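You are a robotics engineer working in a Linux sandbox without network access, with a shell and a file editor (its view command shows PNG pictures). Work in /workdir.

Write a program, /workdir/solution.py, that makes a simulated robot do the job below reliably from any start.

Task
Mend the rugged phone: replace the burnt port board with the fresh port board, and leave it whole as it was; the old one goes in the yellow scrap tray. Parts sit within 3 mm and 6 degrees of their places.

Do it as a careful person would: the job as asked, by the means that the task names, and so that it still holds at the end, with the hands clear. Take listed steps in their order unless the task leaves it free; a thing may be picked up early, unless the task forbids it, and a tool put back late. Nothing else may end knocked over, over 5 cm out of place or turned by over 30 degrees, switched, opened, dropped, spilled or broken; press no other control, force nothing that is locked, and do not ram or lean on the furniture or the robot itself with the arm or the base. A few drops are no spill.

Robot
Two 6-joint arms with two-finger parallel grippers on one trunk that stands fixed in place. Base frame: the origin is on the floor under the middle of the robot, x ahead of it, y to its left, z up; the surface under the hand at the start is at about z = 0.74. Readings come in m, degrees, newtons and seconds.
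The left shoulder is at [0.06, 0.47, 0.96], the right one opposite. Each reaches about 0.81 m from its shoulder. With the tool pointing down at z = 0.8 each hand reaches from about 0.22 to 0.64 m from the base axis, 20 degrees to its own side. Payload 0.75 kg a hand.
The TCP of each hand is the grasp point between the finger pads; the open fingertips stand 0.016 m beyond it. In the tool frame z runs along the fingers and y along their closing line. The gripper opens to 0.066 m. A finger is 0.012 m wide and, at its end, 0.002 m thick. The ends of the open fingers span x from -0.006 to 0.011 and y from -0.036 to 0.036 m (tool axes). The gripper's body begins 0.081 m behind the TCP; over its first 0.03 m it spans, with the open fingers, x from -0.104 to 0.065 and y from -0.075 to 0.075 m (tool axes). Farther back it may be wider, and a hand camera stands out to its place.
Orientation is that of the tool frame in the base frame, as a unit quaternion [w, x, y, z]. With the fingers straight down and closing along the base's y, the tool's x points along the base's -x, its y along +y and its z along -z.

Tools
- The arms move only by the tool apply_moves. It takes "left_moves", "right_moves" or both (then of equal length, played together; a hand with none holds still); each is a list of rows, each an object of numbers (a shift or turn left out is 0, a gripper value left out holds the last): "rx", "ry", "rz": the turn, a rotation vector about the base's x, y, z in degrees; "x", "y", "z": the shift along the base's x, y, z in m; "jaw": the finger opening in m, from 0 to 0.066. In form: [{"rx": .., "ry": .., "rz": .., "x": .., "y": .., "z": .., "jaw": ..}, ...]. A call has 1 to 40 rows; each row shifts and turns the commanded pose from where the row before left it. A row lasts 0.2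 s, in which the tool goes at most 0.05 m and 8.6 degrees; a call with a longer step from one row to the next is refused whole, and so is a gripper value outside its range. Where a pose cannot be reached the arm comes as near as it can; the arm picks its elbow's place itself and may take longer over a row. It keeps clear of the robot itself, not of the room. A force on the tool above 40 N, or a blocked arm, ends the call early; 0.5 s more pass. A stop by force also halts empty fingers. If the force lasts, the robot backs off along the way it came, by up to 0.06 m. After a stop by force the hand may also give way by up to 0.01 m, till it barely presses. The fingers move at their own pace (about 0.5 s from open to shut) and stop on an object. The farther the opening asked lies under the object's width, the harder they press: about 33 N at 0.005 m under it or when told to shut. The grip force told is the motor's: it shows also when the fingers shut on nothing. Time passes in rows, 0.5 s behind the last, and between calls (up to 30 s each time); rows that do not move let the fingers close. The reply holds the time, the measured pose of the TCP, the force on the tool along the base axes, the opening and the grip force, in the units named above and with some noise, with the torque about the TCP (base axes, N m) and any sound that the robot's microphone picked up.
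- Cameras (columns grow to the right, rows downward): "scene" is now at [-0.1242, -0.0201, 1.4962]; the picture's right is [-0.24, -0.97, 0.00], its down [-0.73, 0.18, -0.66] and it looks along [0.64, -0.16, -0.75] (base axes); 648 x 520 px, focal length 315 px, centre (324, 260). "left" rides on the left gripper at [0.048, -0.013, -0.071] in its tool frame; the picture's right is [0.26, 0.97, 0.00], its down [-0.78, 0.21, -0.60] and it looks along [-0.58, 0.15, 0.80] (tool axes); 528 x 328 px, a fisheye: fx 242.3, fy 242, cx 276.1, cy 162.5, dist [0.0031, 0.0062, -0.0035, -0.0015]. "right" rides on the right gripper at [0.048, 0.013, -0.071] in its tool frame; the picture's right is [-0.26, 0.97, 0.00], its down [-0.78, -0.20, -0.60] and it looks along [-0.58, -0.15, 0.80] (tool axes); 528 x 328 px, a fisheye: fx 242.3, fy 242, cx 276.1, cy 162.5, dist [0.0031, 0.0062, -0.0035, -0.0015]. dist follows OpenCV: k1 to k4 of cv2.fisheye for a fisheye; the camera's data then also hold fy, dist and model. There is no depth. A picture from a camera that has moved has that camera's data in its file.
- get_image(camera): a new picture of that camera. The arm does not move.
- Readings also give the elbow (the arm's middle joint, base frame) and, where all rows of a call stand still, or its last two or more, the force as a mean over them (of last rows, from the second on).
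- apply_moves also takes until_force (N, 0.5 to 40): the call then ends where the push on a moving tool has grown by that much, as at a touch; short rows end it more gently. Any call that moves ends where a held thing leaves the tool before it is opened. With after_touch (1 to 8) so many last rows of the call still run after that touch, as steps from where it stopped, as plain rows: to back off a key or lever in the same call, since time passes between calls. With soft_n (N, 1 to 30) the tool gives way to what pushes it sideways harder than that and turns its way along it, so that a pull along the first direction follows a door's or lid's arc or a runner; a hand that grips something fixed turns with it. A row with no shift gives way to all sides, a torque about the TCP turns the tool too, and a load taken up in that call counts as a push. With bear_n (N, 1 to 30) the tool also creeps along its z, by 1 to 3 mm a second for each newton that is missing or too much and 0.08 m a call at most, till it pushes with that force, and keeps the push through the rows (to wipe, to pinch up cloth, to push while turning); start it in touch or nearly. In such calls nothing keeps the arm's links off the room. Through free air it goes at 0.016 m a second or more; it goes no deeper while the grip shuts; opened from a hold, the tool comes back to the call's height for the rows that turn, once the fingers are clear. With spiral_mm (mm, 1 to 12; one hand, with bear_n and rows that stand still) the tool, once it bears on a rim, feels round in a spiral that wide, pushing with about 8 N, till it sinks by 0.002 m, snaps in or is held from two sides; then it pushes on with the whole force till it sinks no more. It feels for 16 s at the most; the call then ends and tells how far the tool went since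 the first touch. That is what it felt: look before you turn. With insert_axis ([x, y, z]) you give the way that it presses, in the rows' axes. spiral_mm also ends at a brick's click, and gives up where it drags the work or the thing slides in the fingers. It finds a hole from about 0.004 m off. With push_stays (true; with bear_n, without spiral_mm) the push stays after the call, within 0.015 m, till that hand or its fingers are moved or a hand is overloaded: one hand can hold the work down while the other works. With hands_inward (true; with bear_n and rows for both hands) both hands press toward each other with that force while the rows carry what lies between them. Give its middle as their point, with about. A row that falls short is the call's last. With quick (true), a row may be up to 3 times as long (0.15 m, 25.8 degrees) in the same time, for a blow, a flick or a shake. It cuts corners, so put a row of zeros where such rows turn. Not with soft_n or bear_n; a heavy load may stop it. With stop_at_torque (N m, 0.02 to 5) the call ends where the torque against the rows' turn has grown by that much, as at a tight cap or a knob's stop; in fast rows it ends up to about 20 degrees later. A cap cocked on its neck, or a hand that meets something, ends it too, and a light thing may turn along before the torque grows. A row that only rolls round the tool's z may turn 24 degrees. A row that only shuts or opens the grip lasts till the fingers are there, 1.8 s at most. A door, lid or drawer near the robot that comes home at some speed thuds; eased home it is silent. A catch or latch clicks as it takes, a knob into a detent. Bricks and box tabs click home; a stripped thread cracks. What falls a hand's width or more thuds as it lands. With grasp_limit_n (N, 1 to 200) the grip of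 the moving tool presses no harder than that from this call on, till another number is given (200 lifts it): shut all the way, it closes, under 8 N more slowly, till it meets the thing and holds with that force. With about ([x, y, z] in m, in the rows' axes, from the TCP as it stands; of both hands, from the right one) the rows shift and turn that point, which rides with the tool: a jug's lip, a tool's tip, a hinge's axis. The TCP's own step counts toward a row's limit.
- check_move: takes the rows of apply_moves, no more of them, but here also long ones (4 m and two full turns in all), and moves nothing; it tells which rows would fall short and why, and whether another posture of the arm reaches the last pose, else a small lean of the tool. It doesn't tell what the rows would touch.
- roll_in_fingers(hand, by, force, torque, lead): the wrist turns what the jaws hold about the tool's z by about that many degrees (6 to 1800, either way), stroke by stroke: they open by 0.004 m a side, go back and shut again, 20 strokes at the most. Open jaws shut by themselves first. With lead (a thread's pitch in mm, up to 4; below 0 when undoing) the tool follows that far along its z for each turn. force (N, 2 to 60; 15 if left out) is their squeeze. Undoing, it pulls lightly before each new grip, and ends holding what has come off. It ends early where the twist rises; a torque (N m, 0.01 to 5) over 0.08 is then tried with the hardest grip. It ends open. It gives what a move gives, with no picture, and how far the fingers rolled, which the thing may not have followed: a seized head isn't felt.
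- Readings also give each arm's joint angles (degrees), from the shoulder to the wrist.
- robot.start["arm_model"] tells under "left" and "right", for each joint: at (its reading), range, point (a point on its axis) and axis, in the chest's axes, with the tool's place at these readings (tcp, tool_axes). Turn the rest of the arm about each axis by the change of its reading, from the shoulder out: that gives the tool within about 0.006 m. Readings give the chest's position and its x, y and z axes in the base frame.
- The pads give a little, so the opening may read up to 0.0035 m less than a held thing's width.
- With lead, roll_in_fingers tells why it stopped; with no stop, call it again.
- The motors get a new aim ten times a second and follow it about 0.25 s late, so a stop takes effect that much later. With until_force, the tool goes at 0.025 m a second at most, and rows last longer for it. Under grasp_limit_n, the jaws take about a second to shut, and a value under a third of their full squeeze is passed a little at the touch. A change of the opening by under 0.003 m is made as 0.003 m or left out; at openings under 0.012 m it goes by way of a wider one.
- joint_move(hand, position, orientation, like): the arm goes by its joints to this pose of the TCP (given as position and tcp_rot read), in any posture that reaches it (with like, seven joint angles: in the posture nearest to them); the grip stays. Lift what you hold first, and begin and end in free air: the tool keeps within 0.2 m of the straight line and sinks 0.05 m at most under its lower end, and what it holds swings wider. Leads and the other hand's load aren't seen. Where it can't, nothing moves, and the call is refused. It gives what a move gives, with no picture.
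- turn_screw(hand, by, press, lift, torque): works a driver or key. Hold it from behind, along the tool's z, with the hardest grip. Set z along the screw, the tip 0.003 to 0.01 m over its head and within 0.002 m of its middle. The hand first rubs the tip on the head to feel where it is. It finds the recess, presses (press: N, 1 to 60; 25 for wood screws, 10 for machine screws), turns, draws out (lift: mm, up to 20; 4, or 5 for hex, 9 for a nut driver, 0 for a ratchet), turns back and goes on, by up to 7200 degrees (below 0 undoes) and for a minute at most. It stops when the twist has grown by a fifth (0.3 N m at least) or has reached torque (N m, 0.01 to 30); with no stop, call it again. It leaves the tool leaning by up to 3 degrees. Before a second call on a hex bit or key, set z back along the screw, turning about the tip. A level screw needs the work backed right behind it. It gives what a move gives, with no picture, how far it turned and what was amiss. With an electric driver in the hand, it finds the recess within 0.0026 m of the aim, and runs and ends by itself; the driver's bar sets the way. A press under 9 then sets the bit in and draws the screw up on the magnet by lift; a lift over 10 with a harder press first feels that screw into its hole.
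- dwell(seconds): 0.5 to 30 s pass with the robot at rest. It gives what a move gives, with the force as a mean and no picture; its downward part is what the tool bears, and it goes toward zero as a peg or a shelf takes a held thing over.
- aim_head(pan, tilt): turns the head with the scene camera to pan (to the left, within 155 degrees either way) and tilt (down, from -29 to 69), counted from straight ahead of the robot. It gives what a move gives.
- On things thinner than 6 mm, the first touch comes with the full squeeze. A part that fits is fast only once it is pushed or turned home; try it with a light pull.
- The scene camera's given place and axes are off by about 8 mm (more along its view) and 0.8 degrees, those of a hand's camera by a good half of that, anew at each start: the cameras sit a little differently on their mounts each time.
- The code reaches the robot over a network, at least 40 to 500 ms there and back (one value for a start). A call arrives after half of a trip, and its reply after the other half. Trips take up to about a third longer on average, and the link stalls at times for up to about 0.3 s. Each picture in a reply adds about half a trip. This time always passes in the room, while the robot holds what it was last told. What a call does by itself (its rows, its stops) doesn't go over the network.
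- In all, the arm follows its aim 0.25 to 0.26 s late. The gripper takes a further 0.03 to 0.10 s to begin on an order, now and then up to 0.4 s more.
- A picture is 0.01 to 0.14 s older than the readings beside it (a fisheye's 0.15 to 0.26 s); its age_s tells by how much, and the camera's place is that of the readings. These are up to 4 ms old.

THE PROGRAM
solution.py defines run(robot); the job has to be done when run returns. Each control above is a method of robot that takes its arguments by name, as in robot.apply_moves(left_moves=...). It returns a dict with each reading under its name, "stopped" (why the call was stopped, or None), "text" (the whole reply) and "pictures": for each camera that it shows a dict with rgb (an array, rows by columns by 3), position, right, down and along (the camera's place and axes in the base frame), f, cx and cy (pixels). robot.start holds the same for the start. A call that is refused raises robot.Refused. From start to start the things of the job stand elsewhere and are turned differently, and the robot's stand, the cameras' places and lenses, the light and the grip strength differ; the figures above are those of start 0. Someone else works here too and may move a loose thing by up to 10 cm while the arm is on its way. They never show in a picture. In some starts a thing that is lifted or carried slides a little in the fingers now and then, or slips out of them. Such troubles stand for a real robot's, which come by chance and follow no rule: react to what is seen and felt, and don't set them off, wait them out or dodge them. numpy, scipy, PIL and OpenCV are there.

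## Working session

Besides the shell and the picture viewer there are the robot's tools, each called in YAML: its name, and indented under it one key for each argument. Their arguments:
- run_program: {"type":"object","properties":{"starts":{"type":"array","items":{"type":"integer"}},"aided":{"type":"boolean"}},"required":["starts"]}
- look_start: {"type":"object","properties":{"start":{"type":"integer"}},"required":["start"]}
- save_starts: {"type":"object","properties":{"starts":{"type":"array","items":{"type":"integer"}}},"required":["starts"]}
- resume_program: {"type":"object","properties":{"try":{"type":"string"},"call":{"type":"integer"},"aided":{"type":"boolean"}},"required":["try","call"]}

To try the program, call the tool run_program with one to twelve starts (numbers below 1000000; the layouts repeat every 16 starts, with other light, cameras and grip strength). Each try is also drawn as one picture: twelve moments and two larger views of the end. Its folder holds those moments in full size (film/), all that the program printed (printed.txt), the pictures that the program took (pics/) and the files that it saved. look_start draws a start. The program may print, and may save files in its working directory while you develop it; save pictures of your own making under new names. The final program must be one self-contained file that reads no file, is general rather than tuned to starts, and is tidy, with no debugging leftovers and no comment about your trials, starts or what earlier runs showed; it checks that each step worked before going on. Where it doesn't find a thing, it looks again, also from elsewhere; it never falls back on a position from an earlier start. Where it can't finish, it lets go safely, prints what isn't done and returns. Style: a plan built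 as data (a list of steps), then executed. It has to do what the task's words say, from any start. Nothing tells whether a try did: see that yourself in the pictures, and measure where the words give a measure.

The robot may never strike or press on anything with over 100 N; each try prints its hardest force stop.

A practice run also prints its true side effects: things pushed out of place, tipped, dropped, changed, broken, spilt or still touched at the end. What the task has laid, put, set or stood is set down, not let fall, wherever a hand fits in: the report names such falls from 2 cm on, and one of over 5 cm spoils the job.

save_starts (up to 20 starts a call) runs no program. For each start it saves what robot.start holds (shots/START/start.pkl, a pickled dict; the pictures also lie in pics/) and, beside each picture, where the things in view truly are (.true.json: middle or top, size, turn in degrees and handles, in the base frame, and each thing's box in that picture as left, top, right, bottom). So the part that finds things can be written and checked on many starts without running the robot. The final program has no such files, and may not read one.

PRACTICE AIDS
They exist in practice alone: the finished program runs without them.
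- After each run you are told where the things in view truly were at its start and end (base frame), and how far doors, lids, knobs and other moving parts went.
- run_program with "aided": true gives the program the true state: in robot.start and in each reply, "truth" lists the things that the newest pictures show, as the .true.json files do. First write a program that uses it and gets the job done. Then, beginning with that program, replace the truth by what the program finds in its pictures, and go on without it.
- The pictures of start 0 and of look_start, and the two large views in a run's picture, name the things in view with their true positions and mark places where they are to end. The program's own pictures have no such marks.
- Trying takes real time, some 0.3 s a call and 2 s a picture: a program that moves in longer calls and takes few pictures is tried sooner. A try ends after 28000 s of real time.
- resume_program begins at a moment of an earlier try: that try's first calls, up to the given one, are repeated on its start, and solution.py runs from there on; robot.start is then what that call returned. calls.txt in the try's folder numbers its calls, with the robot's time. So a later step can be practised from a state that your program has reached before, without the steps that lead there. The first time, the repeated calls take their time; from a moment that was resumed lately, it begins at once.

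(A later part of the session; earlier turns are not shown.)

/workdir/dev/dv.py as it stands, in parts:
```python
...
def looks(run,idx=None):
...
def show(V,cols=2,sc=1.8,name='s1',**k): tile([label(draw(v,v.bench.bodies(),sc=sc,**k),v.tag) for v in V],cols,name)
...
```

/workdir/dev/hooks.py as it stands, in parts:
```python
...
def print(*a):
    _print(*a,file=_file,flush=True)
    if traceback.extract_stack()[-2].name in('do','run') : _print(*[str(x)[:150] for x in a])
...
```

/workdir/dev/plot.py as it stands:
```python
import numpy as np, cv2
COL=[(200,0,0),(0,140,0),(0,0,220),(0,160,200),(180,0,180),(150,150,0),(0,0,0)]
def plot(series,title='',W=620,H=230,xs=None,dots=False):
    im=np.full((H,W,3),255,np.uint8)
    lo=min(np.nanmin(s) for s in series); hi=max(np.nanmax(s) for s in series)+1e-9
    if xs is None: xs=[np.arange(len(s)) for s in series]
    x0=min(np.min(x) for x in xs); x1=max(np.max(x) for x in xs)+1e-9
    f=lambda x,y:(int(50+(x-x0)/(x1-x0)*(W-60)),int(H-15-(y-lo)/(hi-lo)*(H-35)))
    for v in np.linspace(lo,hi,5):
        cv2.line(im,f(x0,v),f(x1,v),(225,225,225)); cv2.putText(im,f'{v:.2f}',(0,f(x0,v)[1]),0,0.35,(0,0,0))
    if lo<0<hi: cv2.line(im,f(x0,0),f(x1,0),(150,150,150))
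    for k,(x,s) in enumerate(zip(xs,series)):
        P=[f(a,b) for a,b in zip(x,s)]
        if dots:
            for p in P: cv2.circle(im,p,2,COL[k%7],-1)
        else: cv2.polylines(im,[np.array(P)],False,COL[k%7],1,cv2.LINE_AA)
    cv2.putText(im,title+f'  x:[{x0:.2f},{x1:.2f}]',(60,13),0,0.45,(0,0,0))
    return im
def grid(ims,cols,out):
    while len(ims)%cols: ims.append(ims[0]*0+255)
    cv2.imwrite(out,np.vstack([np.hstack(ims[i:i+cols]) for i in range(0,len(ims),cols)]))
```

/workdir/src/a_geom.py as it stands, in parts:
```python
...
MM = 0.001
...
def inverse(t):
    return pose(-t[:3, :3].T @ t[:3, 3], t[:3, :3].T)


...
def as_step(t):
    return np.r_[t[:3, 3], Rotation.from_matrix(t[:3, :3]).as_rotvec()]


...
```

```bash
cd /workdir && cut -c1-230 runs/030_start21/log.txt
```

```text
== make the arms ready (t=0, call 0)
== calibrate the hand's camera (t=4, call 3)
      mount True [-3.1  1.5 -1.  -0.1  0.4  0.1]
== find the phone (t=6, call 5)
      match_phone [ 498.3 -131.2  751.    -0.3    0.2   -0.3]
      match_phone [ 493.6 -141.7  734.6   -0.2    1.6   -1. ]
== find the tray and the fresh board (t=10, call 8)
   10 #9 L0 survey tips [-174.3   26.3  198.8] dc [-0.  0.  0. -0. -0. -0.] hold:0.98/445 phon:0.95/304 cove:0.99/361
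         refit tray 0.78/236  [-152.4  -67.4  -10.     0.     0.    -0.3]
         refit tray 0.78/236  [-152.4  -67.4  -10.     0.    -0.   179.7]
         refit tray 0.99/124  [ -0.8  26.  -10.    0.    0.   91.8]
         refit tray 0.99/124  [ -0.8  26.  -10.   -0.    0.  -88.2]
         refit tray 0.62/95  [  1.3 -20.4 -10.    0.    0.   95.9]
         refit tray 0.62/95  [  1.3 -20.4 -10.   -0.    0.  -84.1]
      locate tray [ 346.2 -197.   740.    -0.    -0.    -0.7]
         refit board rest 0.99/127  [-169.9   86.2  -10.     0.     0.    31.9]
         refit board rest 0.99/127  [-169.9   86.2  -10.    -0.     0.  -148.1]
         refit board rest 1.00/4  [ 16.9  57.6 -10.    0.    0.   -4.3]
         refit board rest 1.00/2  [  16.    59.6  -10.    -0.     0.  -174.2]
         refit board rest 0.00/0  [  18.3  -17.7  -10.    -0.     0.  -179.5]
         refit board rest 0.00/0  [ 18.3 -17.7 -10.    0.    0.    0.5]
      locate board rest [329.9 -43.2 740.   -0.    0.   31.4]
   19 #12 L1 find tips [-262.1   85.6  111.3] dc [0.2 1.6 1.2 0.4 0.5 0.2] hold:0.97/344 phon:0.81/328 cove:0.94/394 tray:0.56/106 boar:1.00/146
         refit fresh board 0.83/119  [-171.9   85.6    2.     0.     0.    32.7]
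         refit fresh board 0.29/127  [-176.4   88.     2.    -0.     0.  -131.4]
         refit fresh board 0.40/125  [ -34.3   90.    -0.    -0.     0.  -178.7]
         refit fresh board 0.90/10  [  -8.5   69.    -0.    -0.     0.  -174.7]
         refit fresh board 0.32/113  [-12.3  89.8  -0.    0.    0.    2.2]
         refit fresh board 0.52/84 askew [-61.9  73.5  -3.9  20.9   7.6 102.5]
      locate fresh board [329.1 -43.  752.   -0.    0.   31.7]
== take the cover off (t=19, call 12)
   28 #15 L2 take tips [-0.5  5.8 53.6] dc [-0.3 -2.  -0.8 -0.6  0.2 -0. ] hold:0.95/147 phon:0.76/37 cove:0.97/233 tray:0.61/23 boar:0.98/52
   30 #17 L3 take tips [-1.6 12.1 33.8] dc [ 0.1 -0.3 -0.2 -0.2  0.1 -0. ] hold:0.98/90 phon:0.73/15 cove:0.93/213 boar:0.98/41
   30 #18 L4 take tips [-1.5 12.1 33.9] dc [ 0.1 -0.1  0.1  0.   0.  -0. ] hold:0.98/90 phon:0.80/15 cove:0.92/214 boar:0.98/41
   33 #20 L5 take tips [-0.2 12.8 22.5] dc [-0.1  0.   0.1  0.   0.1  0.1] hold:0.97/86 phon:0.75/12 cove:0.92/208 boar:0.92/12
         settle -0.8,-1.0,-0.7,-0.1 H0.1,-0.7,-0.9,-0.1 -> [-0.2  0.2  0.4  0.   0.  -0.2]
   37 #24 L6 take tips [-0.8 11.6 21.4] dc [-0.  -0.   0.   0.1 -0.1 -0. ] hold:1.00/74 phon:0.86/14 cove:0.84/166 boar:1.00/15
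         push [0.  1.5] read [ 500.8 -122.3  786.3] twist -0.33 w 0.0229
         push [0.  1.5] read [ 500.6 -122.3  786.3] twist -0.61 w 0.0229
         push [2.5 0.6] read [ 500.6 -122.4  786.4] twist -0.67 w 0.0229
       heard: pop
         push [2.5 0.3] read [ 500.5 -122.7  786.8] twist -0.55 w 0.0229
   46 #31 L7 take tips [-2.7 11.5 28.1] dc [ 0.2 -0.2  0.   0.   0.  -0. ] cove:0.78/165 hold:1.00/79 boar:1.00/23 fres:0.78/18
         SLID [-0.1 -7.9 14.3] at [-2.7 19.2 13.8 -0.3  0.4 -0.4] w 0.0229 [([0.498, -0.116, 0.775], 179.0, 0)]
   69 #35 L8 lay_aside tips [ 104.2 -132.2   52.2] dc [-0.1 -2.1  0.5 -0.6 -0.2 -0.2] cove:0.84/155 hold:0.92/177 phon:0.87/365 batt:0.90/42
         SLID [-0.2 -8.4 16.9] at [ 108.4 -125.8   35.    -2.7   -0.5  -29.4] w 0.0229 [([0.608, -0.26, 0.796], 151.0, 2)]
   72 #37 L9 set_down tips [ 101.4 -127.5   13.5] dc [ 0.1 -0.3 -0.4 -0.2  0.   0. ] cove:0.80/168 hold:0.87/111 phon:0.80/155
         held [-0.2 -8.4 16.9] at [ 105.8 -120.4   -3.3   -0.1   -0.   -30. ] w 0.0229 [([0.605, -0.254, 0.757], 151.0, 0)]
   74 #39 L10 set_down tips [ 101.2 -126.8    8.7] dc [-0.1 -0.1  0.   0.   0.   0. ] cove:0.79/168 hold:0.89/105 phon:0.83/138
         held [-0.2 -8.4 16.9] at [ 105.7 -119.6   -8.2    0.2   -0.   -30.3] w 0.0229 [([0.606, -0.253, 0.753], 151.0, 1)]
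         RELEASE cover [ 0.    0.    1.81  0.19 -0.1  -0.  ]
   78 #42 L11 set_down tips [  99.9 -126.3   44.6] dc [ 0.1  0.4 -0.5  0.4  0.   0. ] hold:0.88/143 phon:0.86/308 cove:0.94/226 batt:0.92/39
== take the battery out (t=78, call 42)
   83 #45 L12 take tips [-1.6 10.3 49.1] dc [-0.   2.5  0.2  0.2  0.1  0. ] hold:0.98/172 phon:0.87/500 cove:1.00/65 batt:0.86/204 spea:0.75/53 burn:0.77/65 tray:0.47/17 boar:1.00/42
   86 #47 L13 take tips [ 1.6  6.  25.3] dc [-0.1  0.1 -0.1 -0.1 -0.1  0. ] hold:0.98/165 phon:0.81/468 cove:1.00/62 batt:0.93/206 spea:0.94/52 burn:0.87/55
         settle H-1.9,-0.2,-2.8,0.2 -> [-0.7  0.5 -0.3 -0.1  0.2  0.2]
   88 #49 L14 take tips [ 0.5  5.3 22.7] dc [ 0.1  0.   0.   0.  -0.  -0. ] hold:0.98/163 phon:0.79/486 cove:0.98/62 batt:0.88/206 spea:0.88/51 burn:0.73/45
   90 #51 L15 take tips [ 0.8  6.2 12.9] dc [ 0.1  0.1  0.   0.  -0.1  0. ] hold:0.96/158 phon:0.78/433 cove:1.00/50 batt:0.85/206 spea:0.94/51 burn:0.78/46
         settle H-1.1,-0.3,-3.5,0.1 H0.0,1.0,0.8,-0.0 -> [-0.4  0.4  0.3  0.   0.  -0. ]
   96 #55 L16 take tips [-0.5  5.1  9. ] dc [ 0.   0.3 -0.2  0.   0.  -0.1] hold:0.99/135 phon:0.79/422 cove:1.00/46 batt:0.92/189 spea:0.92/50 burn:0.77/47
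   98 #57 L17 take tips [-1.3  3.7 18.9] dc [-0.  -0.2  0.1 -0.  -0.   0.1] batt:0.87/189 hold:0.99/131 phon:0.79/342 cove:1.00/59 spea:0.88/25 burn:0.75/28
         held [ -0.1 -12.5   2. ] at [-1.2 16.2 16.9 -0.4  0.2  0.1] w 0.0471 [([0.499, -0.119, 0.772], -180.0, 1)]
  125 #60 L18 lay_aside tips [ -36.1 -155.8   35.7] dc [-0.  -2.   0.1 -0.1  0.   0.4] batt:0.88/179 hold:0.90/228 phon:0.82/143 cove:0.94/322 tray:0.10/21
         held [ -0.1 -12.5   2. ] at [ -24.1 -152.5   33.7   -0.     0.2  -74.7] w 0.0471 [([0.477, -0.287, 0.789], 105.0, 1)]
  128 #62 L19 set_down tips [ -36.3 -152.8   -0.7] dc [ 0.  -0.1 -0.1  0.1  0.1  0.2] batt:0.98/189 hold:0.93/178 cove:0.91/392
         held [ -0.1 -12.5   2. ] at [ -24.3 -149.5   -2.6    0.1    0.   -74.6] w 0.0471 [([0.476, -0.284, 0.752], 106.0, 0)]
  130 #64 L20 set_down tips [ -36.6 -153.3   -7.5] dc [-0.1  0.  -0.2 -0.1 -0.1 -0. ] batt:0.97/189 hold:0.93/161 cove:0.91/390
         held [ -0.1 -12.5   2. ] at [ -24.6 -150.1   -9.5   -0.1   -0.1  -74.8] w 0.0471 [([0.476, -0.285, 0.746], 105.0, 0)]
         RELEASE battery [ 0.    0.    0.52 -0.14 -0.01 -0.  ]
  134 #67 L21 set_down tips [ -37.7 -154.1   46.1] dc [ 0.  -0.1 -0.  -0.  -0.2 -0.1] hold:0.95/284 phon:0.92/165 cove:0.96/394 batt:0.93/206 tray:0.57/28
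== take the speaker out (t=134, call 67)
  139 #70 L22 take tips [-19.   65.4  51.1] dc [ 0.1  1.8  2.   0.6 -0.1 -0.1] hold:0.61/249 phon:0.77/856 cove:0.94/33 batt:0.90/173 spea:0.75/92 burn:0.64/73 tray:0.05/21
  142 #72 L23 take tips [-15.3  62.2  24. ] dc [-0.2  0.3 -0.3  0.   0.2  0.1] hold:0.52/243 phon:0.77/750 batt:0.93/153 spea:0.74/92 burn:0.62/69
         settle H-1.5,-0.3,-2.6,0.4 -> [ 0.2  0.6  1.7  0.1  0.1 -0.1]
  144 #74 L24 take tips [-16.9  61.5  19.8] dc [ 0.1  0.2  0.2  0.  -0.1  0. ] hold:0.51/251 phon:0.77/729 batt:0.95/146 spea:0.67/92 burn:0.68/71
  146 #76 L25 take tips [-17.7  62.5  13.4] dc [-0.1 -0.1 -0.2 -0.1  0.  -0.1] hold:0.53/261 phon:0.75/689 batt:0.92/120 spea:0.80/90 burn:0.65/66
         settle H1.0,-0.5,-0.7,0.2 H0.1,-1.2,-1.3,-0.1 H-0.3,0.1,-1.3,0.2 H-0.1,-0.2,-0.8,-0.1 H-0.5,-0.4,-0.9,-0.2 H-0.9,-1.6,-1.0,-0.1 -> [ 0.2 -0.1  0.3 -0.   0.  -0.1]
  157 #84 L26 take tips [-17.2  62.1  14. ] dc [-0.1  0.1  0.  -0.  -0.1  0.1] hold:0.52/250 phon:0.77/608 batt:0.95/123 spea:0.69/68 burn:0.58/45
  160 #86 L27 take tips [-17.1  62.9  26.5] dc [ 0.1 -0.1  0.1  0.1 -0.  -0.1] spea:0.68/68 hold:0.52/240 phon:0.77/699 batt:0.94/155 burn:0.61/38
         held [-0.6  0.3  5.7] at [-16.5  62.6  20.8  -0.    0.1  -0.2] w 0.0187 [([0.483, -0.073, 0.775], -180.0, 0)]
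  165 #89 L28 lay_aside tips [-88.7  64.   40.7] dc [-1.3  0.5  1.   0.3  0.2  0.4] spea:0.72/68 hold:0.98/199 phon:0.69/323 batt:1.00/84 burn:0.77/79 tray:0.47/128
         held [-0.6  0.3  5.7] at [-88.1  63.7  35.1   0.3   0.3  -0.1] w 0.0187 [([0.412, -0.072, 0.789], -180.0, 0)]
  168 #91 L29 set_down tips [-85.4  60.1   3.6] dc [-0.2  0.7  0.   0.1  0.2 -0. ] spea:0.87/68 hold:0.97/111 phon:0.60/309 batt:1.00/51 burn:0.69/83 tray:0.51/95
         held [-0.6  0.3  5.7] at [-84.8  59.8  -2.1  -0.    0.1  -0.1] w 0.0187 [([0.417, -0.076, 0.752], -180.0, 0)]
  170 #93 L30 set_down tips [-85.8  62.8  -3.8] dc [-0.5  0.2 -0.1  0.   0.   0.1] spea:0.93/68 hold:1.00/58 phon:0.60/356 batt:1.00/47 burn:0.76/80 tray:0.53/89 boar:1.00/13
         held [-0.6  0.3  5.7] at [-85.2  62.5  -9.5   0.3  -0.   -0.5] w 0.0187 [([0.416, -0.074, 0.744], -180.0, 1)]
         RELEASE speaker [ 0.    0.    0.54  0.27  0.   -0.  ]
  174 #96 L31 set_down tips [-84.9  60.4  46.4] dc [ 0.8 -0.9  0.5 -0.1 -0.1 -0. ] hold:0.99/276 phon:0.71/424 batt:0.99/109 spea:1.00/93 burn:0.79/82 tray:0.42/125
== put the burnt board in the tray (t=174, call 96)
  178 #99 L32 take tips [15.8 58.9 46.8] dc [ 1.1 -0.9 -1.1 -0.6 -0.3 -0.4] hold:0.99/147 phon:0.79/897 cove:0.98/141 batt:0.93/139 burn:0.86/72
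  181 #101 L33 take tips [13.4 61.7 22.7] dc [-0.   0.4 -0.2  0.2 -0.   0.1] hold:0.99/72 phon:0.72/839 cove:0.98/44 batt:0.96/113 burn:0.70/90
         settle H0.2,-1.4,-3.0,0.2 H-0.4,-2.0,-2.6,-0.1 1.5,0.7,0.5,0.1 -> [ 1.   0.3  0.2  0.3 -0.3  0. ]
  186 #105 L34 take tips [12.4 59.9 19.5] dc [-0.1 -0.1 -0.1  0.   0.1 -0. ] hold:0.99/69 phon:0.74/817 cove:0.95/37 batt:0.95/104 burn:0.74/88
  188 #107 L35 take tips [13.2 60.9 10.9] dc [-0.1  0.   0.2 -0.   0.1  0. ] hold:0.98/52 phon:0.75/761 cove:0.93/15 batt:0.91/82 burn:0.79/87
  190 #109 L36 take tips [13.6 60.4 11.3] dc [ 0.1  0.  -0.   0.1  0.  -0. ] hold:0.98/53 phon:0.75/755 cove:0.95/19 batt:0.84/83 burn:0.84/61
  192 #111 L37 take tips [13.7 59.3 21.7] dc [ 0.1 -0.2  0.2 -0.  -0.   0.1] burn:0.63/67 hold:1.00/70 phon:0.73/761 cove:0.96/54 batt:0.94/117
         held [13.7 -1.7  4.3] at [-0.  61.  17.4 -0.2  0.1  0. ] w 0.0109 [([0.5, -0.073, 0.771], -179.0, 0)]
  198 #114 L38 scrap tips [-138.4  -65.    40. ] dc [-0.9  1.8 -0.1  0.1  0.5  0.4] burn:0.91/67 hold:0.96/191 phon:0.77/113 cove:0.74/165 spea:0.92/93 tray:0.60/80 boar:0.98/41
         held [13.7 -1.7  4.3] at [-152.1  -63.2   35.7    0.4    0.3   -0.4] w 0.0109 [([0.349, -0.199, 0.789], -180.0, 1)]
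  200 #116 L39 set_down tips [-140.5  -71.2    3.9] dc [-0.6  0.7 -0.4  0.1  0.2 -0. ] burn:0.85/67 hold:0.94/121 phon:0.78/80 cove:0.74/181 batt:0.63/30 spea:0.92/59 tray:0.65/74
         held [13.7 -1.7  4.3] at [-154.2  -69.2   -0.3   -0.1    0.5   -1.3] w 0.0109 [([0.347, -0.204, 0.753], 179.0, 0)]
  202 #118 L40 set_down tips [-138.7  -71.5   -1.4] dc [ 0.   0.1 -0.1  0.1 -0.1  0. ] burn:0.93/67 hold:0.94/121 phon:0.75/81 cove:0.73/177 batt:0.69/29 spea:0.90/63 tray:0.72/72
         held [13.7 -1.7  4.3] at [-152.3  -69.5   -5.7   -0.     0.1   -1.2] w 0.0109 [([0.349, -0.204, 0.748], 179.0, 0)]
         RELEASE burnt board [ 0.    0.    0.26 -0.04  0.05  0.  ]
  206 #121 L41 set_down tips [-138.8  -71.3   47.7] dc [ 0.4 -0.3  1.1 -0.2 -0.2 -0. ] hold:0.96/220 phon:0.77/120 cove:0.77/259 batt:0.77/52 spea:0.92/93 burn:1.00/76 tray:0.82/91 boar:1.00/34
  206 #122 L42 scrap tips [-139.1  -71.1   47.7] dc [-0.3  0.1  0.1  0.1  0.  -0. ] hold:0.96/219 phon:0.75/120 cove:0.77/259 batt:0.77/52 spea:0.95/93 burn:1.00/76 tray:0.83/93 boar:1.00/34
== put the fresh board in (t=206, call 122)
  211 #125 L43 take tips [-161.2   93.5   44.9] dc [-0.8  1.3 -0.2  0.1 -0.2 -0.4] hold:0.98/169 phon:0.69/291 cove:0.99/83 batt:0.88/136 spea:0.92/39 burn:0.50/26 tray:0.38/104 boar:0.99/96 fres:0.93/118
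  214 #127 L44 take tips [-158.4   93.5   16.1] dc [ 0.   0.2 -0.5 -0.1  0.1  0.1] hold:0.95/130 phon:0.72/75 cove:0.95/55 batt:0.93/84 tray:0.49/77 boar:1.00/76 fres:0.84/119
  214 #128 L45 take tips [-158.3   93.7   16.1] dc [ 0. -0. -0. -0.  0.  0.] hold:0.93/131 phon:0.73/75 cove:0.95/55 batt:0.92/84 tray:0.44/78 boar:1.00/76 fres:0.86/119
  217 #130 L46 take tips [-157.4   95.4    5.7] dc [-0.1  0.1 -0.1 -0.   0.   0.1] hold:0.92/120 phon:0.80/55 cove:0.97/59 batt:0.83/42 tray:0.29/58 boar:1.00/71 fres:0.82/118
         settle -1.3,-0.4,-0.1,0.0 -1.2,-0.1,-0.1,0.1 -> [-1.   0.2 -0.1  0.1  0.   0.1]
  221 #134 L47 take tips [-158.    95.2    6. ] dc [-0.   0.2  0.   0.   0.1 -0. ] hold:0.93/124 phon:0.76/68 cove:0.95/82 batt:0.83/47 tray:0.27/62 boar:0.99/70 fres:0.80/89
  223 #136 L48 take tips [-158.2   92.3   19.1] dc [ 0.5 -0.3 -0.2 -0.  -0.1 -0. ] fres:0.85/89 hold:0.96/139 phon:0.59/134 cove:0.95/87 batt:0.92/88 tray:0.47/81 boar:1.00/68
         held [14.4 -1.9  4. ] at [-171.5   86.3   15.1   -0.3   -0.    32. ] w 0.0109 [([0.331, -0.05, 0.769], -148.0, 0)]
  229 #139 L49 put_in tips [18.4 53.1 41. ] dc [ 2.1 -4.1  0.1 -0.3 -0.5 -0.3] fres:0.76/89 hold:1.00/116 phon:0.81/734 cove:0.97/141 batt:0.91/133
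         held [14.4 -1.9  4. ] at [ 4.1 55.2 36.9 -0.4 -0.6 -0.8] w 0.0109 [([0.504, -0.079, 0.791], 179.0, 1)]
  232 #141 L50 put_in tips [13.3 61.3 15.3] dc [-0.3  0.5 -0.1  0.1  0.   0.2] fres:0.78/89 hold:1.00/63 phon:0.75/749 cove:0.94/33 batt:0.95/92
         held [14.4 -1.9  4. ] at [-1.1 63.1 11.4 -0.   0.2  0.2] w 0.0109 [([0.499, -0.071, 0.765], -180.0, 1)]
         settle 1.1,-1.1,-0.2,-0.2 0.7,-0.7,-0.4,-0.1 -0.4,0.2,-0.4,-0.2 -0.2,0.4,-0.5,-0.1 -> [-0.2  0.3 -0.6  0.  -0.3 -0.1]
  236 #146 L51 put_in tips [14.7 59.6 15.7] dc [ 0.  -0.2  0.   0.  -0.  -0. ] fres:0.81/89 hold:0.98/61 phon:0.73/743 cove:0.90/40 batt:0.95/93
         held [14.4 -1.9  4. ] at [ 0.3 61.5 11.8 -0.   0.3  0.1] w 0.0109 [([0.5, -0.073, 0.766], -180.0, 1)]
         settle -0.3,0.5,-0.6,-0.1 -> [-0.3  0.3 -0.8  0.  -0.2 -0.1]
  238 #148 L52 put_in tips [14.7 59.7 15.9] dc [-0. -0.  0.  0.  0.  0.] fres:0.81/89 hold:0.98/61 phon:0.75/743 cove:0.93/40 batt:0.92/93
         held [14.4 -1.9  4. ] at [ 0.3 61.7 12.   0.   0.3  0.1] w 0.0109 [([0.5, -0.073, 0.766], -180.0, 1)]
         RELEASE fresh board [ 0.28 -0.34  4.98  0.    0.25  0.1 ]
  242 #151 L53 check_seated tips [15.3 60.3 44.7] dc [ 0.2 -0.2  0.4  0.1 -0.1 -0. ] hold:1.00/131 phon:0.77/908 cove:0.97/144 batt:0.92/131 fres:0.82/114
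         refit fresh board 0.83/114  [ 0.  61.9  7.1  0.  -0.  -0.6]
== put the speaker back (t=242, call 151)
  247 #154 L54 take tips [-86.4  64.2  47.8] dc [-0.7  1.   0.5  0.4  0.3  0.2] hold:0.99/268 phon:0.66/472 batt:1.00/108 spea:0.96/92 burn:0.73/59 tray:0.64/127 fres:0.77/115
  249 #156 L55 take tips [-83.8  61.    4.5] dc [-0.5  0.5 -0.4 -0.1  0.1  0. ] hold:0.98/142 phon:0.63/433 batt:0.98/49 spea:0.90/92 burn:0.95/19 tray:0.59/92 fres:0.75/113
  249 #157 L56 take tips [-83.7  61.3   4.6] dc [ 0.   0.   0.1  0.  -0.  -0. ] hold:0.98/142 phon:0.63/441 batt:0.98/50 spea:0.91/92 burn:1.00/19 tray:0.62/93 fres:0.75/113
  252 #159 L57 take tips [-84.   60.9  -5.8] dc [ 0.   0.  -0.3 -0.  -0.  -0. ] hold:1.00/69 phon:0.66/435 batt:1.00/43 spea:0.79/92 tray:0.55/84 fres:0.72/112
  254 #161 L58 take tips [-83.7  61.9  -5.6] dc [-0.1 -0.  -0.1  0.  -0.1  0. ] hold:1.00/58 phon:0.60/349 batt:1.00/49 spea:0.91/67 tray:0.54/83 fres:0.74/110
  256 #163 L59 take tips [-82.6  63.4   8.5] dc [0.1 0.1 0.7 0.1 0.1 0. ] spea:0.93/67 hold:0.96/134 phon:0.61/345 batt:0.98/59 burn:1.00/18 tray:0.61/92 fres:0.78/108
         held [0.1 0.1 4.4] at [-82.7  63.3   4.1   0.2  -0.1  -0.5] w 0.0187 [([0.417, -0.074, 0.758], -180.0, 0)]
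  261 #166 L60 put_in tips [-12.8  59.   39. ] dc [ 0.9 -2.  -0.8 -0.3 -0.3 -0.3] spea:0.88/67 hold:0.51/213 phon:0.79/786 cove:0.97/37 batt:0.93/159 fres:0.65/48
         held [0.1 0.1 4.4] at [-12.9  58.8  34.7  -0.1  -0.4   0.3] w 0.0187 [([0.487, -0.076, 0.789], -180.0, 1)]
  264 #168 L61 put_in tips [-15.8  63.8  18.5] dc [-0.1  0.4  0.1 -0.   0.1  0. ] spea:0.73/67 hold:0.49/240 phon:0.78/657 batt:0.95/136 fres:0.65/60
         held [0.1 0.1 4.4] at [-15.9  63.7  14.1   0.1  -0.1   0.4] w 0.0187 [([0.484, -0.071, 0.769], -179.0, 0)]
         settle H-0.1,-1.7,-1.5,-0.4 -0.8,-1.5,-0.9,0.1 -0.3,-1.3,-0.6,0.2 0.7,-0.5,-0.5,0.2 0.6,-0.4,-0.7,0.2 -> [ 0.5 -0.3 -0.8  0.  -0.   0.2]
  270 #174 L62 put_in tips [-16.2  62.3  17.8] dc [ 0.1 -0.1  0.1  0.  -0.   0. ] spea:0.73/67 hold:0.50/241 phon:0.76/642 batt:0.95/136 fres:0.77/52
         held [0.1 0.1 4.4] at [-16.3  62.2  13.5   0.   -0.   -0.1] w 0.0187 [([0.483, -0.072, 0.768], -180.0, 0)]
         RELEASE speaker [-0.33  0.22  5.16  0.01 -0.02 -0.1 ]
  274 #177 L63 check_seated tips [-18.   60.3  44.9] dc [ 0.  -0.3 -0.2  0.  -0.1 -0.1] hold:0.56/240 phon:0.75/806 cove:0.94/34 batt:0.88/171 spea:0.67/92 tray:0.47/15 fres:0.83/87
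         refit speaker 0.71/92  [-16.3  61.6   8.2   0.   -0.    1.1]
== put the battery back (t=274, call 177)
  279 #180 L64 take tips [ -34.8 -154.6   45.7] dc [ 0.1 -1.6 -1.9 -0.7  0.   0. ] hold:0.93/269 phon:0.90/192 cove:0.95/394 batt:0.94/206 tray:0.47/17
  281 #182 L65 take tips [ -36.8 -152.9    5.1] dc [-0.1 -0.3  0.   0.2  0.3  0.1] hold:0.94/212 phon:0.54/13 cove:0.92/394 batt:0.96/206
  281 #183 L66 take tips [ -37.  -153.2    5.1] dc [-0. -0. -0.  0.  0. -0.] hold:0.94/212 phon:0.62/13 cove:0.92/394 batt:0.96/206
  284 #185 L67 take tips [ -36.9 -153.6   -7.2] dc [ 0.1  0.3  0.  -0.1 -0.1  0. ] hold:0.96/182 phon:0.58/12 cove:0.91/394 batt:0.98/206
  286 #187 L68 take tips [ -36.6 -153.5   -7.2] dc [-0.  0. -0. -0. -0. -0.] hold:0.92/163 cove:0.91/391 batt:0.97/190
  289 #189 L69 take tips [ -37.7 -154.6    5.7] dc [-0.  -0.   0.   0.1  0.2  0. ] batt:1.00/190 hold:0.93/183 cove:0.92/390
         held [ -0.  -12.1   2.8] at [ -26.1 -151.5    2.9   -0.4    0.3  -75. ] w 0.0471 [([0.475, -0.285, 0.758], 105.0, 0)]
  295 #192 L70 put_in tips [-0.5  7.9 37.9] dc [ 0.2  1.6  0.4  0.1  0.1 -0.5] batt:0.90/190 hold:0.98/135 phon:0.74/198 cove:1.00/65 boar:1.00/37
         held [ -0.  -12.1   2.8] at [-0.3 20.  35.1 -0.2  0.1 -0.6] w 0.0471 [([0.5, -0.115, 0.79], 180.0, 0)]
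  298 #194 L71 put_in tips [-0.3  5.6 15.1] dc [-0.2 -0.5 -0.   0.  -0.2  0.1] batt:0.82/190 hold:0.98/131 phon:0.82/374 cove:0.98/52 spea:0.64/36 fres:0.79/53
         held [ -0.  -12.1   2.8] at [-0.3 17.7 12.3 -0.  -0.1  0.1] w 0.0471 [([0.5, -0.116, 0.768], -180.0, 0)]
         settle H0.3,0.2,-1.4,-0.1 1.0,0.3,0.3,0.0 0.8,0.1,0.2,0.0 -> [ 0.1 -0.3  0.3 -0.1 -0.1 -0. ]
  302 #198 L72 put_in tips [-0.3  6.2 13.4] dc [-0.1  0.   0.   0.  -0.1 -0. ] batt:0.82/190 hold:0.95/133 phon:0.78/368 cove:1.00/49 spea:0.65/34 fres:0.91/54
         held [ -0.  -12.1   2.8] at [-0.2 18.3 10.6  0.1  0.   0. ] w 0.0471 [([0.5, -0.116, 0.766], -180.0, 0)]
         RELEASE battery [-0.21  0.39  3.64  0.1   0.04  0.05]
  306 #201 L73 check_seated tips [-0.1  5.8 44.4] dc [ 0.  -0.   0.1 -0.1  0.1 -0.1] hold:0.98/173 phon:0.81/545 cove:1.00/69 batt:0.89/206 spea:0.71/51 tray:0.71/17 boar:1.00/34 fres:0.74/80
         refit battery 0.89/206  [ 0.2 18.1  7.1  0.  -0.  -0.2]
== press the cover home (t=306, call 201)
  310 #204 L74 take tips [ 102.7 -129.9   51.2] dc [ 0.2 -2.2 -0.5 -0.3  0.  -0.1] hold:0.92/149 phon:0.94/319 cove:0.92/219 batt:1.00/38
  313 #206 L75 take tips [ 100.8 -125.2   17.4] dc [ 0.  -0.1  0.   0.2 -0.1  0. ] hold:0.92/98 phon:0.86/172 cove:0.90/214
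  313 #207 L76 take tips [ 100.8 -125.3   17.4] dc [ 0.  0.  0.  0. -0.  0.] hold:0.93/98 phon:0.85/172 cove:0.90/214
  315 #209 L77 take tips [ 101.7 -126.1    4.4] dc [-0.3  0.1  0.2  0.   0.  -0.1] hold:0.85/89 phon:0.69/86 cove:0.79/208
  317 #211 L78 take tips [ 101.7 -126.3    4.5] dc [ 0.1  0.  -0.2  0.1  0.   0. ] hold:0.86/101 phon:0.80/109 cove:0.82/164
  319 #213 L79 take tips [ 101.3 -126.4   19. ] dc [ 0.  -0.   0.3 -0.1 -0.   0. ] cove:0.83/164 hold:0.92/114 phon:0.83/187
         held [-0.1 -7.6 14.5] at [ 105.2 -120.     4.4   -0.3    0.1  -30.3] w 0.0229 [([0.605, -0.253, 0.766], 150.0, 0)]
  325 #216 L80 put_in tips [-3.4 14.2 45.9] dc [ 0.1  2.   0.1  0.3 -0.   0.1] cove:0.85/164 hold:0.95/42 boar:1.00/66
         held [-0.1 -7.6 14.5] at [-3.4 21.8 31.4  0.   0.3  0.1] w 0.0229 [([0.496, -0.113, 0.793], -179.0, 1)]
  327 #218 L81 put_in tips [ 1.1 11.5 29.2] dc [-0.2  0.2 -0.  -0.   0.1  0.1] cove:0.86/164 hold:1.00/77 boar:1.00/24
         held [-0.1 -7.6 14.5] at [ 1.2 19.1 14.7 -0.  -0.   0.2] w 0.0229 [([0.501, -0.115, 0.776], -179.0, 0)]
         settle H-1.2,-0.1,-1.7,-0.2 H-0.4,-0.0,1.6,-0.2 -1.3,-0.5,0.5,0.2 -1.2,-0.4,0.3,0.2 -> [-0.1  0.2  0.   0.  -0.   0.2]
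  333 #223 L82 put_in tips [ 0.  11.8 27.4] dc [ 0.2  0.2 -0.1 -0.  -0.   0. ] cove:0.86/164 hold:1.00/76 boar:1.00/21
         held [-0.1 -7.6 14.5] at [ 0.1 19.3 12.9 -0.  -0.  -0.1] w 0.0229 [([0.5, -0.116, 0.774], -180.0, 0)]
         RELEASE cover [ 0.14  0.33  5.87 -0.02 -0.01 -0.07]
  337 #226 L83 check_seated tips [ 0.8 11.5 45.7] dc [ 0.3  0.2 -0.9 -0.   0.2  0. ] hold:0.81/113 phon:1.00/16 cove:0.93/219 boar:0.98/51
         refit cover 0.92/218 askew [ 0.6 18.8  7.2  0.   0.2 -0. ]
  341 #229 L84 close_up tips [ 0.  19.8 45.3] dc [-0.4 -0.1  0.6 -0.2 -0.2 -0.1] hold:1.00/97 cove:1.00/158 boar:1.00/123
  343 #231 L85 close_up tips [ 1.1 19.  35.7] dc [-0.3  0.1  0.3  0.  -0.   0. ] hold:1.00/92 cove:0.91/149 boar:1.00/104
       heard: snap
== draw the hand away (t=350, call 234)
The phone is mended, and the burnt board lies in the tray.
```

```bash
cd /workdir && sed -n '/put the fresh/,$p' runs/030_start16/log.txt | cut -c1-230; grep -n locate runs/030_start16/log.txt
```

```text
== put the fresh board in (t=202, call 127)
  206 #130 L43 take tips [-127.3   68.    45.3] dc [ 1.1 -0.  -0.1 -0.   0.7 -0. ] hold:0.99/267 phon:0.84/292 cove:0.84/117 batt:0.92/155 spea:1.00/84 burn:0.73/45 tray:0.41/98 boar:1.00/98 fres:0.88/121
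  208 #132 L44 take tips [-126.5   69.4   14.4] dc [-0.2  0.  -0.   0.1 -0.1  0.1] hold:0.98/246 phon:0.78/104 cove:0.93/95 batt:0.94/130 spea:1.00/57 tray:0.83/88 boar:0.95/79 fres:0.82/120
         settle H-1.1,1.5,0.4,0.1 -1.3,-0.2,0.1,0.1 -> [-1.   0.2  0.2 -0.2  0.1  0.3]
  211 #135 L45 take tips [-127.    70.1   14.6] dc [-0.  -0.3  0.1 -0.   0.  -0.1] hold:0.98/245 phon:0.75/97 cove:0.95/93 batt:0.91/130 spea:1.00/61 tray:0.84/89 boar:0.96/79 fres:0.82/120
  213 #137 L46 take tips [-129.7   70.4    5. ] dc [ 0.1 -0.4 -0.2 -0.  -0.   0.1] hold:0.98/237 phon:0.66/58 cove:0.90/107 batt:0.95/110 spea:1.00/43 tray:0.91/82 boar:0.85/78 fres:0.51/115
         refit fresh board 0.80/111 askew [-140.6   67.     2.2  -15.7   -5.9   30. ]
         settle H0.9,2.7,1.5,1.4 H-8.4,-9.5,-11.8,0.4 H0.4,-3.5,-5.8,-0.4 H-0.6,-3.3,-5.7,-0.1 H-0.7,-2.9,-5.7,-0.3 H-0.9,-3.3,-5.4,-0.6 H-1.2,-3.3,-5.4,-0.1 H-0.9,-2.8,-5.5,-0.4 H-4.3,4.3,2.1,0.6 H-1.7,3.6,2.1,0.7 H1.2,0.9,2.4,-0
put the fresh board in: the fingers missed the fresh board
  245 #157 L47 take tips [-132.5   71.5   43. ] dc [-2.8 -0.1 -2.5  1.1 -0.2  1.1] hold:0.99/295 phon:0.75/549 cove:0.79/290 batt:0.93/182 spea:1.00/84 burn:0.73/41 tray:0.72/93 boar:1.00/95 fres:0.16/118
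         refit fresh board 0.33/89 askew [-136.1   52.7   -5.5   25.3   16.6   22.5]
put the fresh board in: the fresh board isn't where it was
  254 #163 L48 find tips [-225.8   54.6  110.9] dc [ 1.7  0.5  0.5 -2.4 -0.8 -1.1] hold:0.99/418 phon:0.80/1015 cove:0.88/379 batt:0.89/98 spea:0.89/84 burn:0.63/19 tray:0.80/223 boar:1.00/144
15:      locate tray [ 344.7 -198.9  740.    -0.    -0.   179.5]
22:      locate board rest [ 357.7  -66.6  740.    -0.    -0.  -150.9]
30:      locate fresh board [357.2 -66.7 752.    0.    0.   29.1]
```

View /workdir/runs/030_start21/film.png

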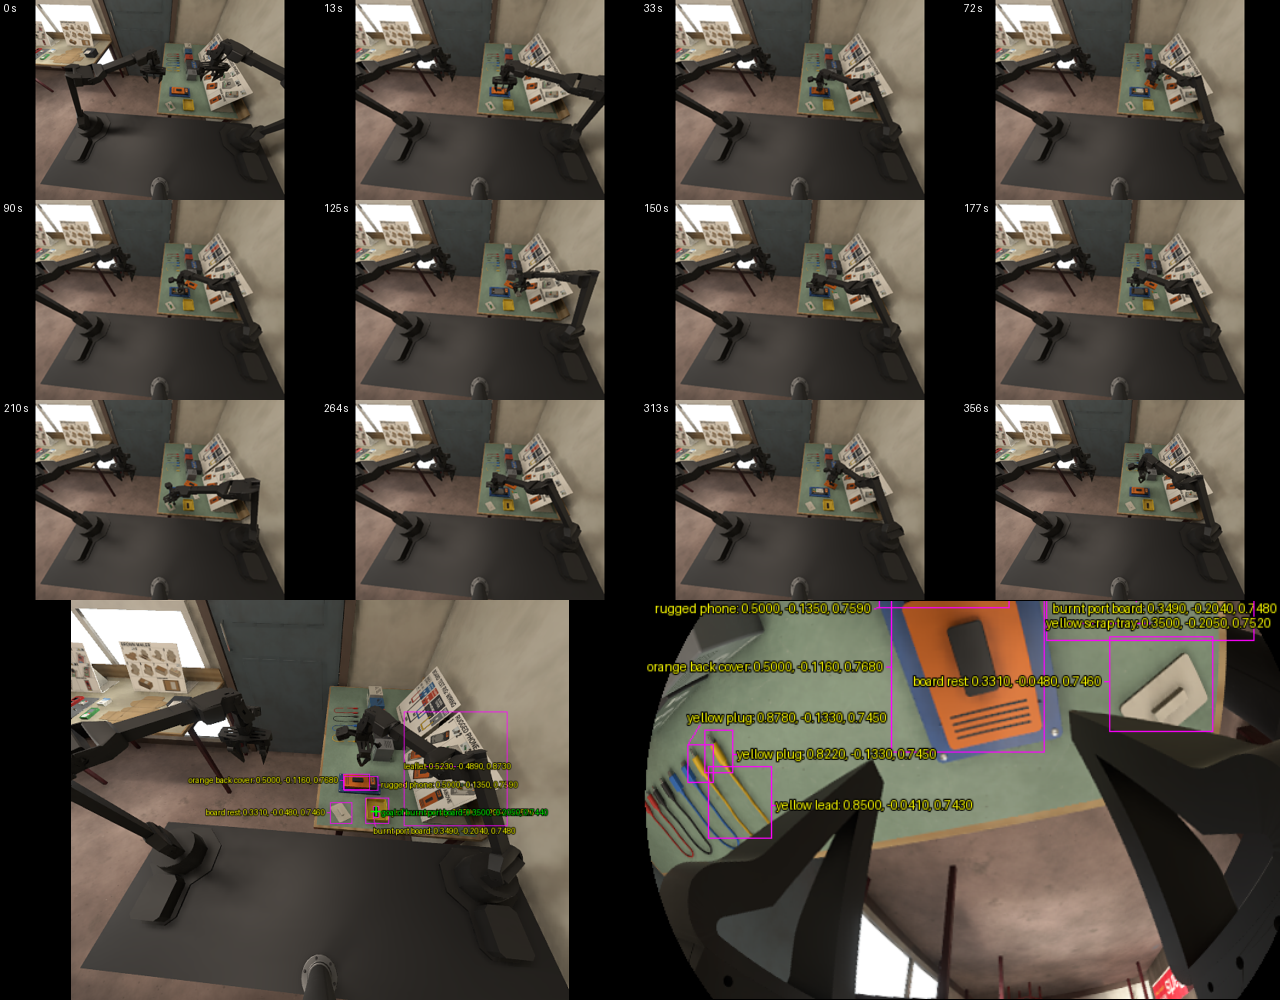

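```bash
cd /workdir && cat > /tmp/a.py <<'EOF'
exec(open('dev/dv.py').read())
V=looks('030_start16',[45,46,47,48])
for v in V:
    print([ (t['centre'],t['yaw'],t['tilt']) for t in v.L['truth'] if t['name'] in ('fresh port board','board rest')], as_step(inverse(v.bench.things['fresh board'].pose)@v.hand)[:3]/MM if 'fresh board' in v.bench.things else '')
show(V,cols=2,sc=3.6,crop=(150,30,420,230),dots=False,gamma=0.8)
EOF
python3 /tmp/a.py; grep -n "settle H0.9,2.7" runs/030_start16/log.txt
```

```text
[([0.36, -0.071, 0.756], -150.0, 0), ([0.36, -0.071, 0.746], -150.0, 0)] [14.108 -2.732 12.576]
[([0.359, -0.068, 0.757], -150.0, 20), ([0.36, -0.071, 0.746], -150.0, 0)] [10.921 -2.311  3.043]
[([0.361, -0.081, 0.753], -149.0, 107), ([0.355, -0.067, 0.746], -148.0, 0)] [ 11.353 -11.019  38.96 ]
[([0.361, -0.081, 0.753], -149.0, 107), ([0.355, -0.067, 0.746], -148.0, 0)] 
115:         settle H0.9,2.7,1.5,1.4 H-8.4,-9.5,-11.8,0.4 H0.4,-3.5,-5.8,-0.4 H-0.6,-3.3,-5.7,-0.1 H-0.7,-2.9,-5.7,-0.3 H-0.9,-3.3,-5.4,-0.6 H-1.2,-3.3,-5.4,-0.1 H-0.9,-2.8,-5.5,-0.4 H-4.3,4.3,2.1,0.6 H-1.7,3.6,2.1,0.7 H1.2,0.9,2.4,-0.0 H1.7,0.9,2.4,-0.1 -> [ 1.   0.6  1.3  0.1 -0.2  0.1]
```

View /workdir/pics/s1.png

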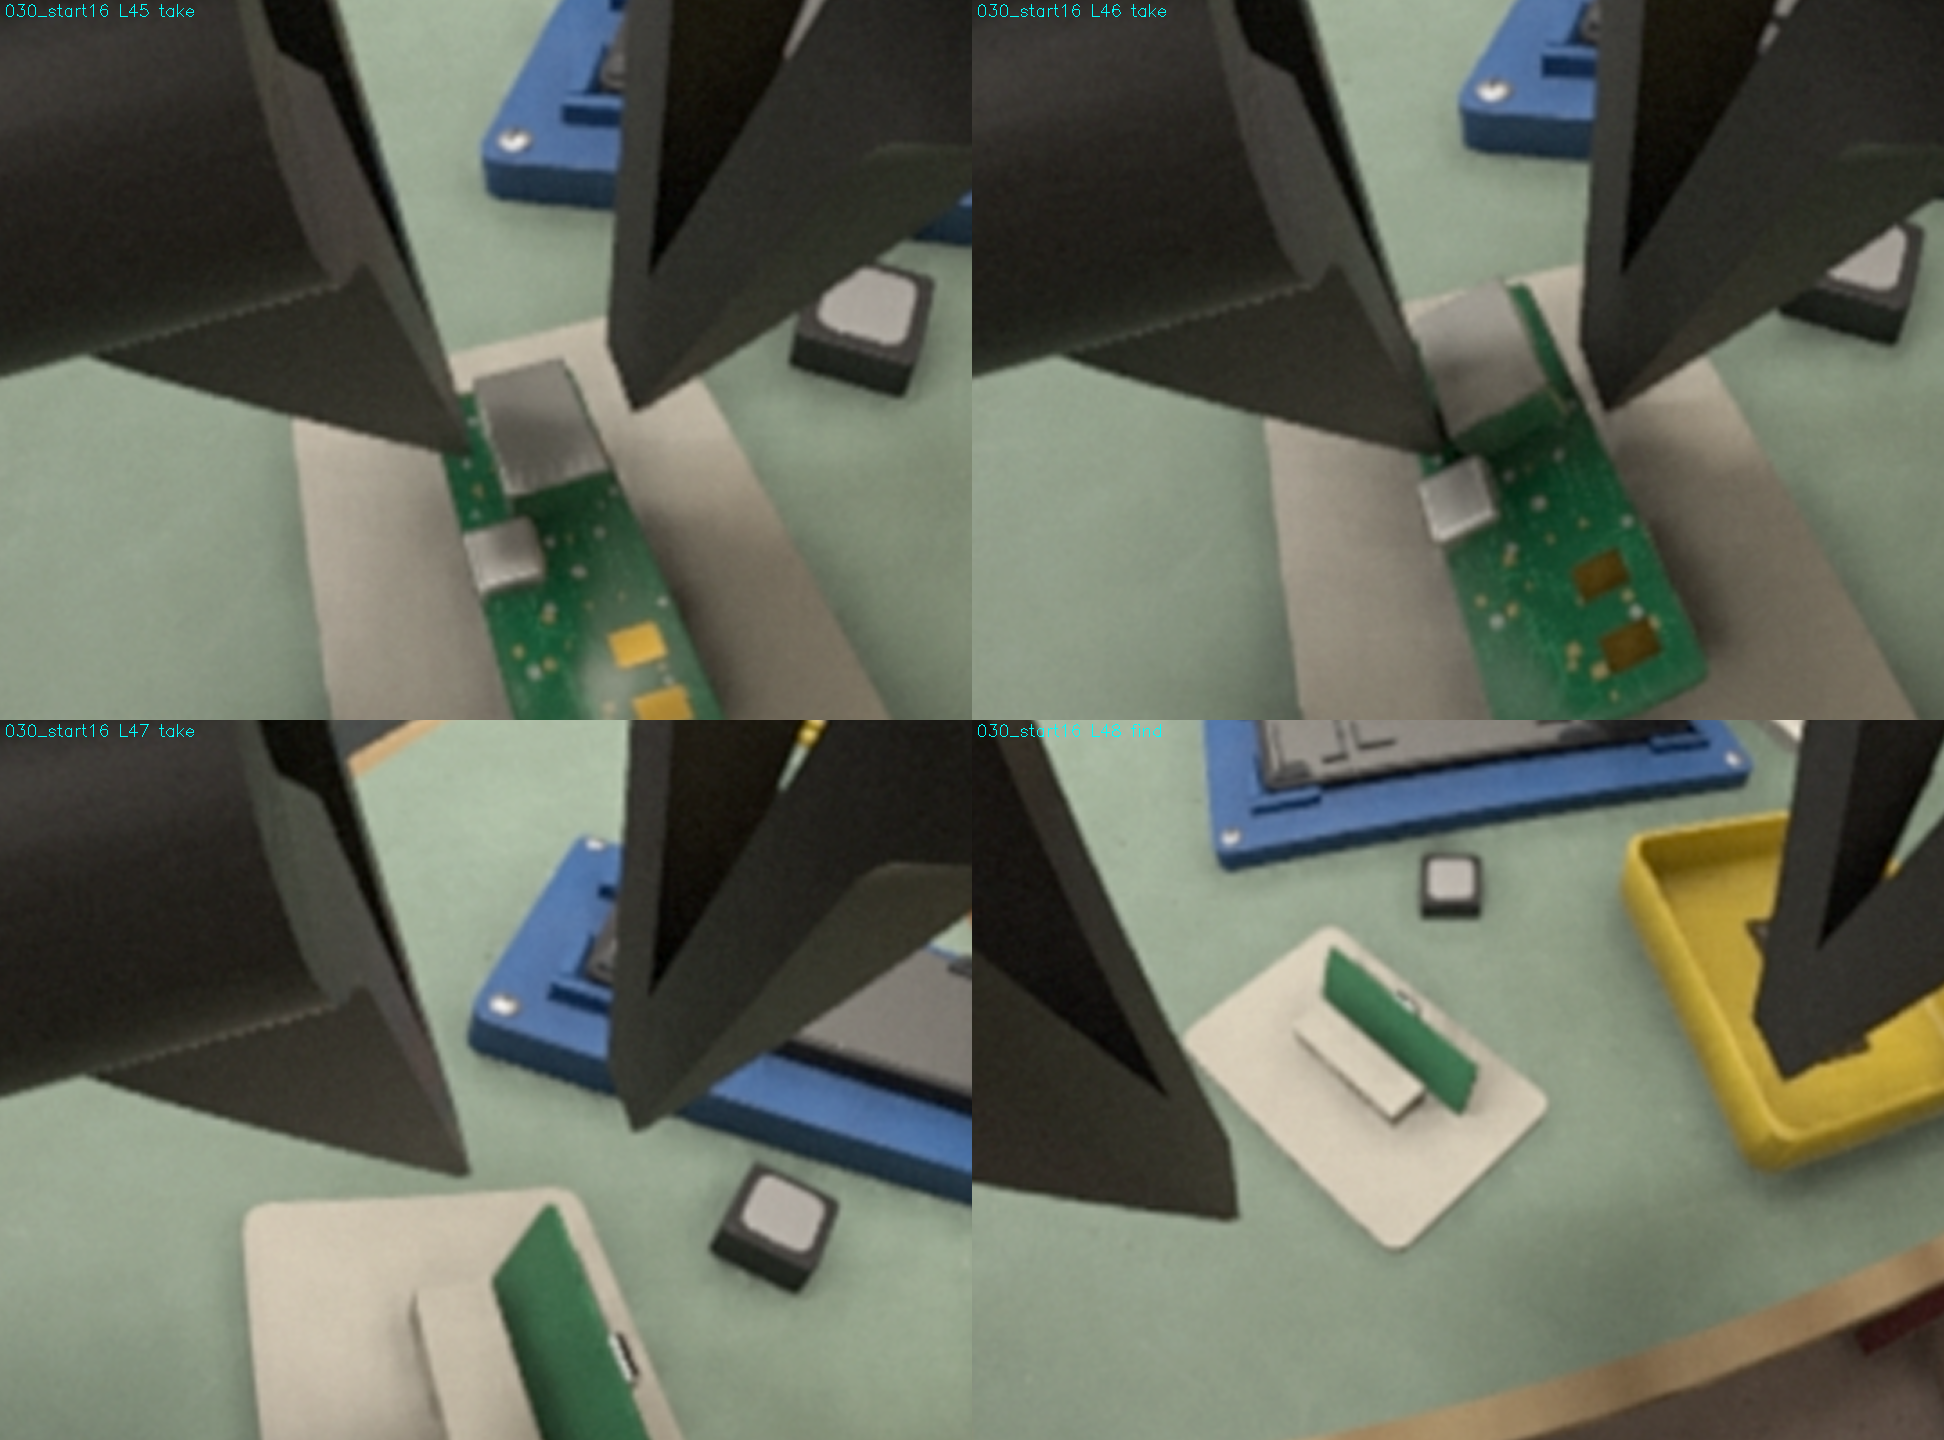

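```bash
cd /workdir && cat > /tmp/a.py <<'EOF'
exec(open('dev/dv.py').read())
V=looks('030_start21',[0,24,38,43])
show(V,cols=2,sc=1.9,dots=True,gamma=0.8)
EOF
python3 /tmp/a.py
```

```text
(no output)
```

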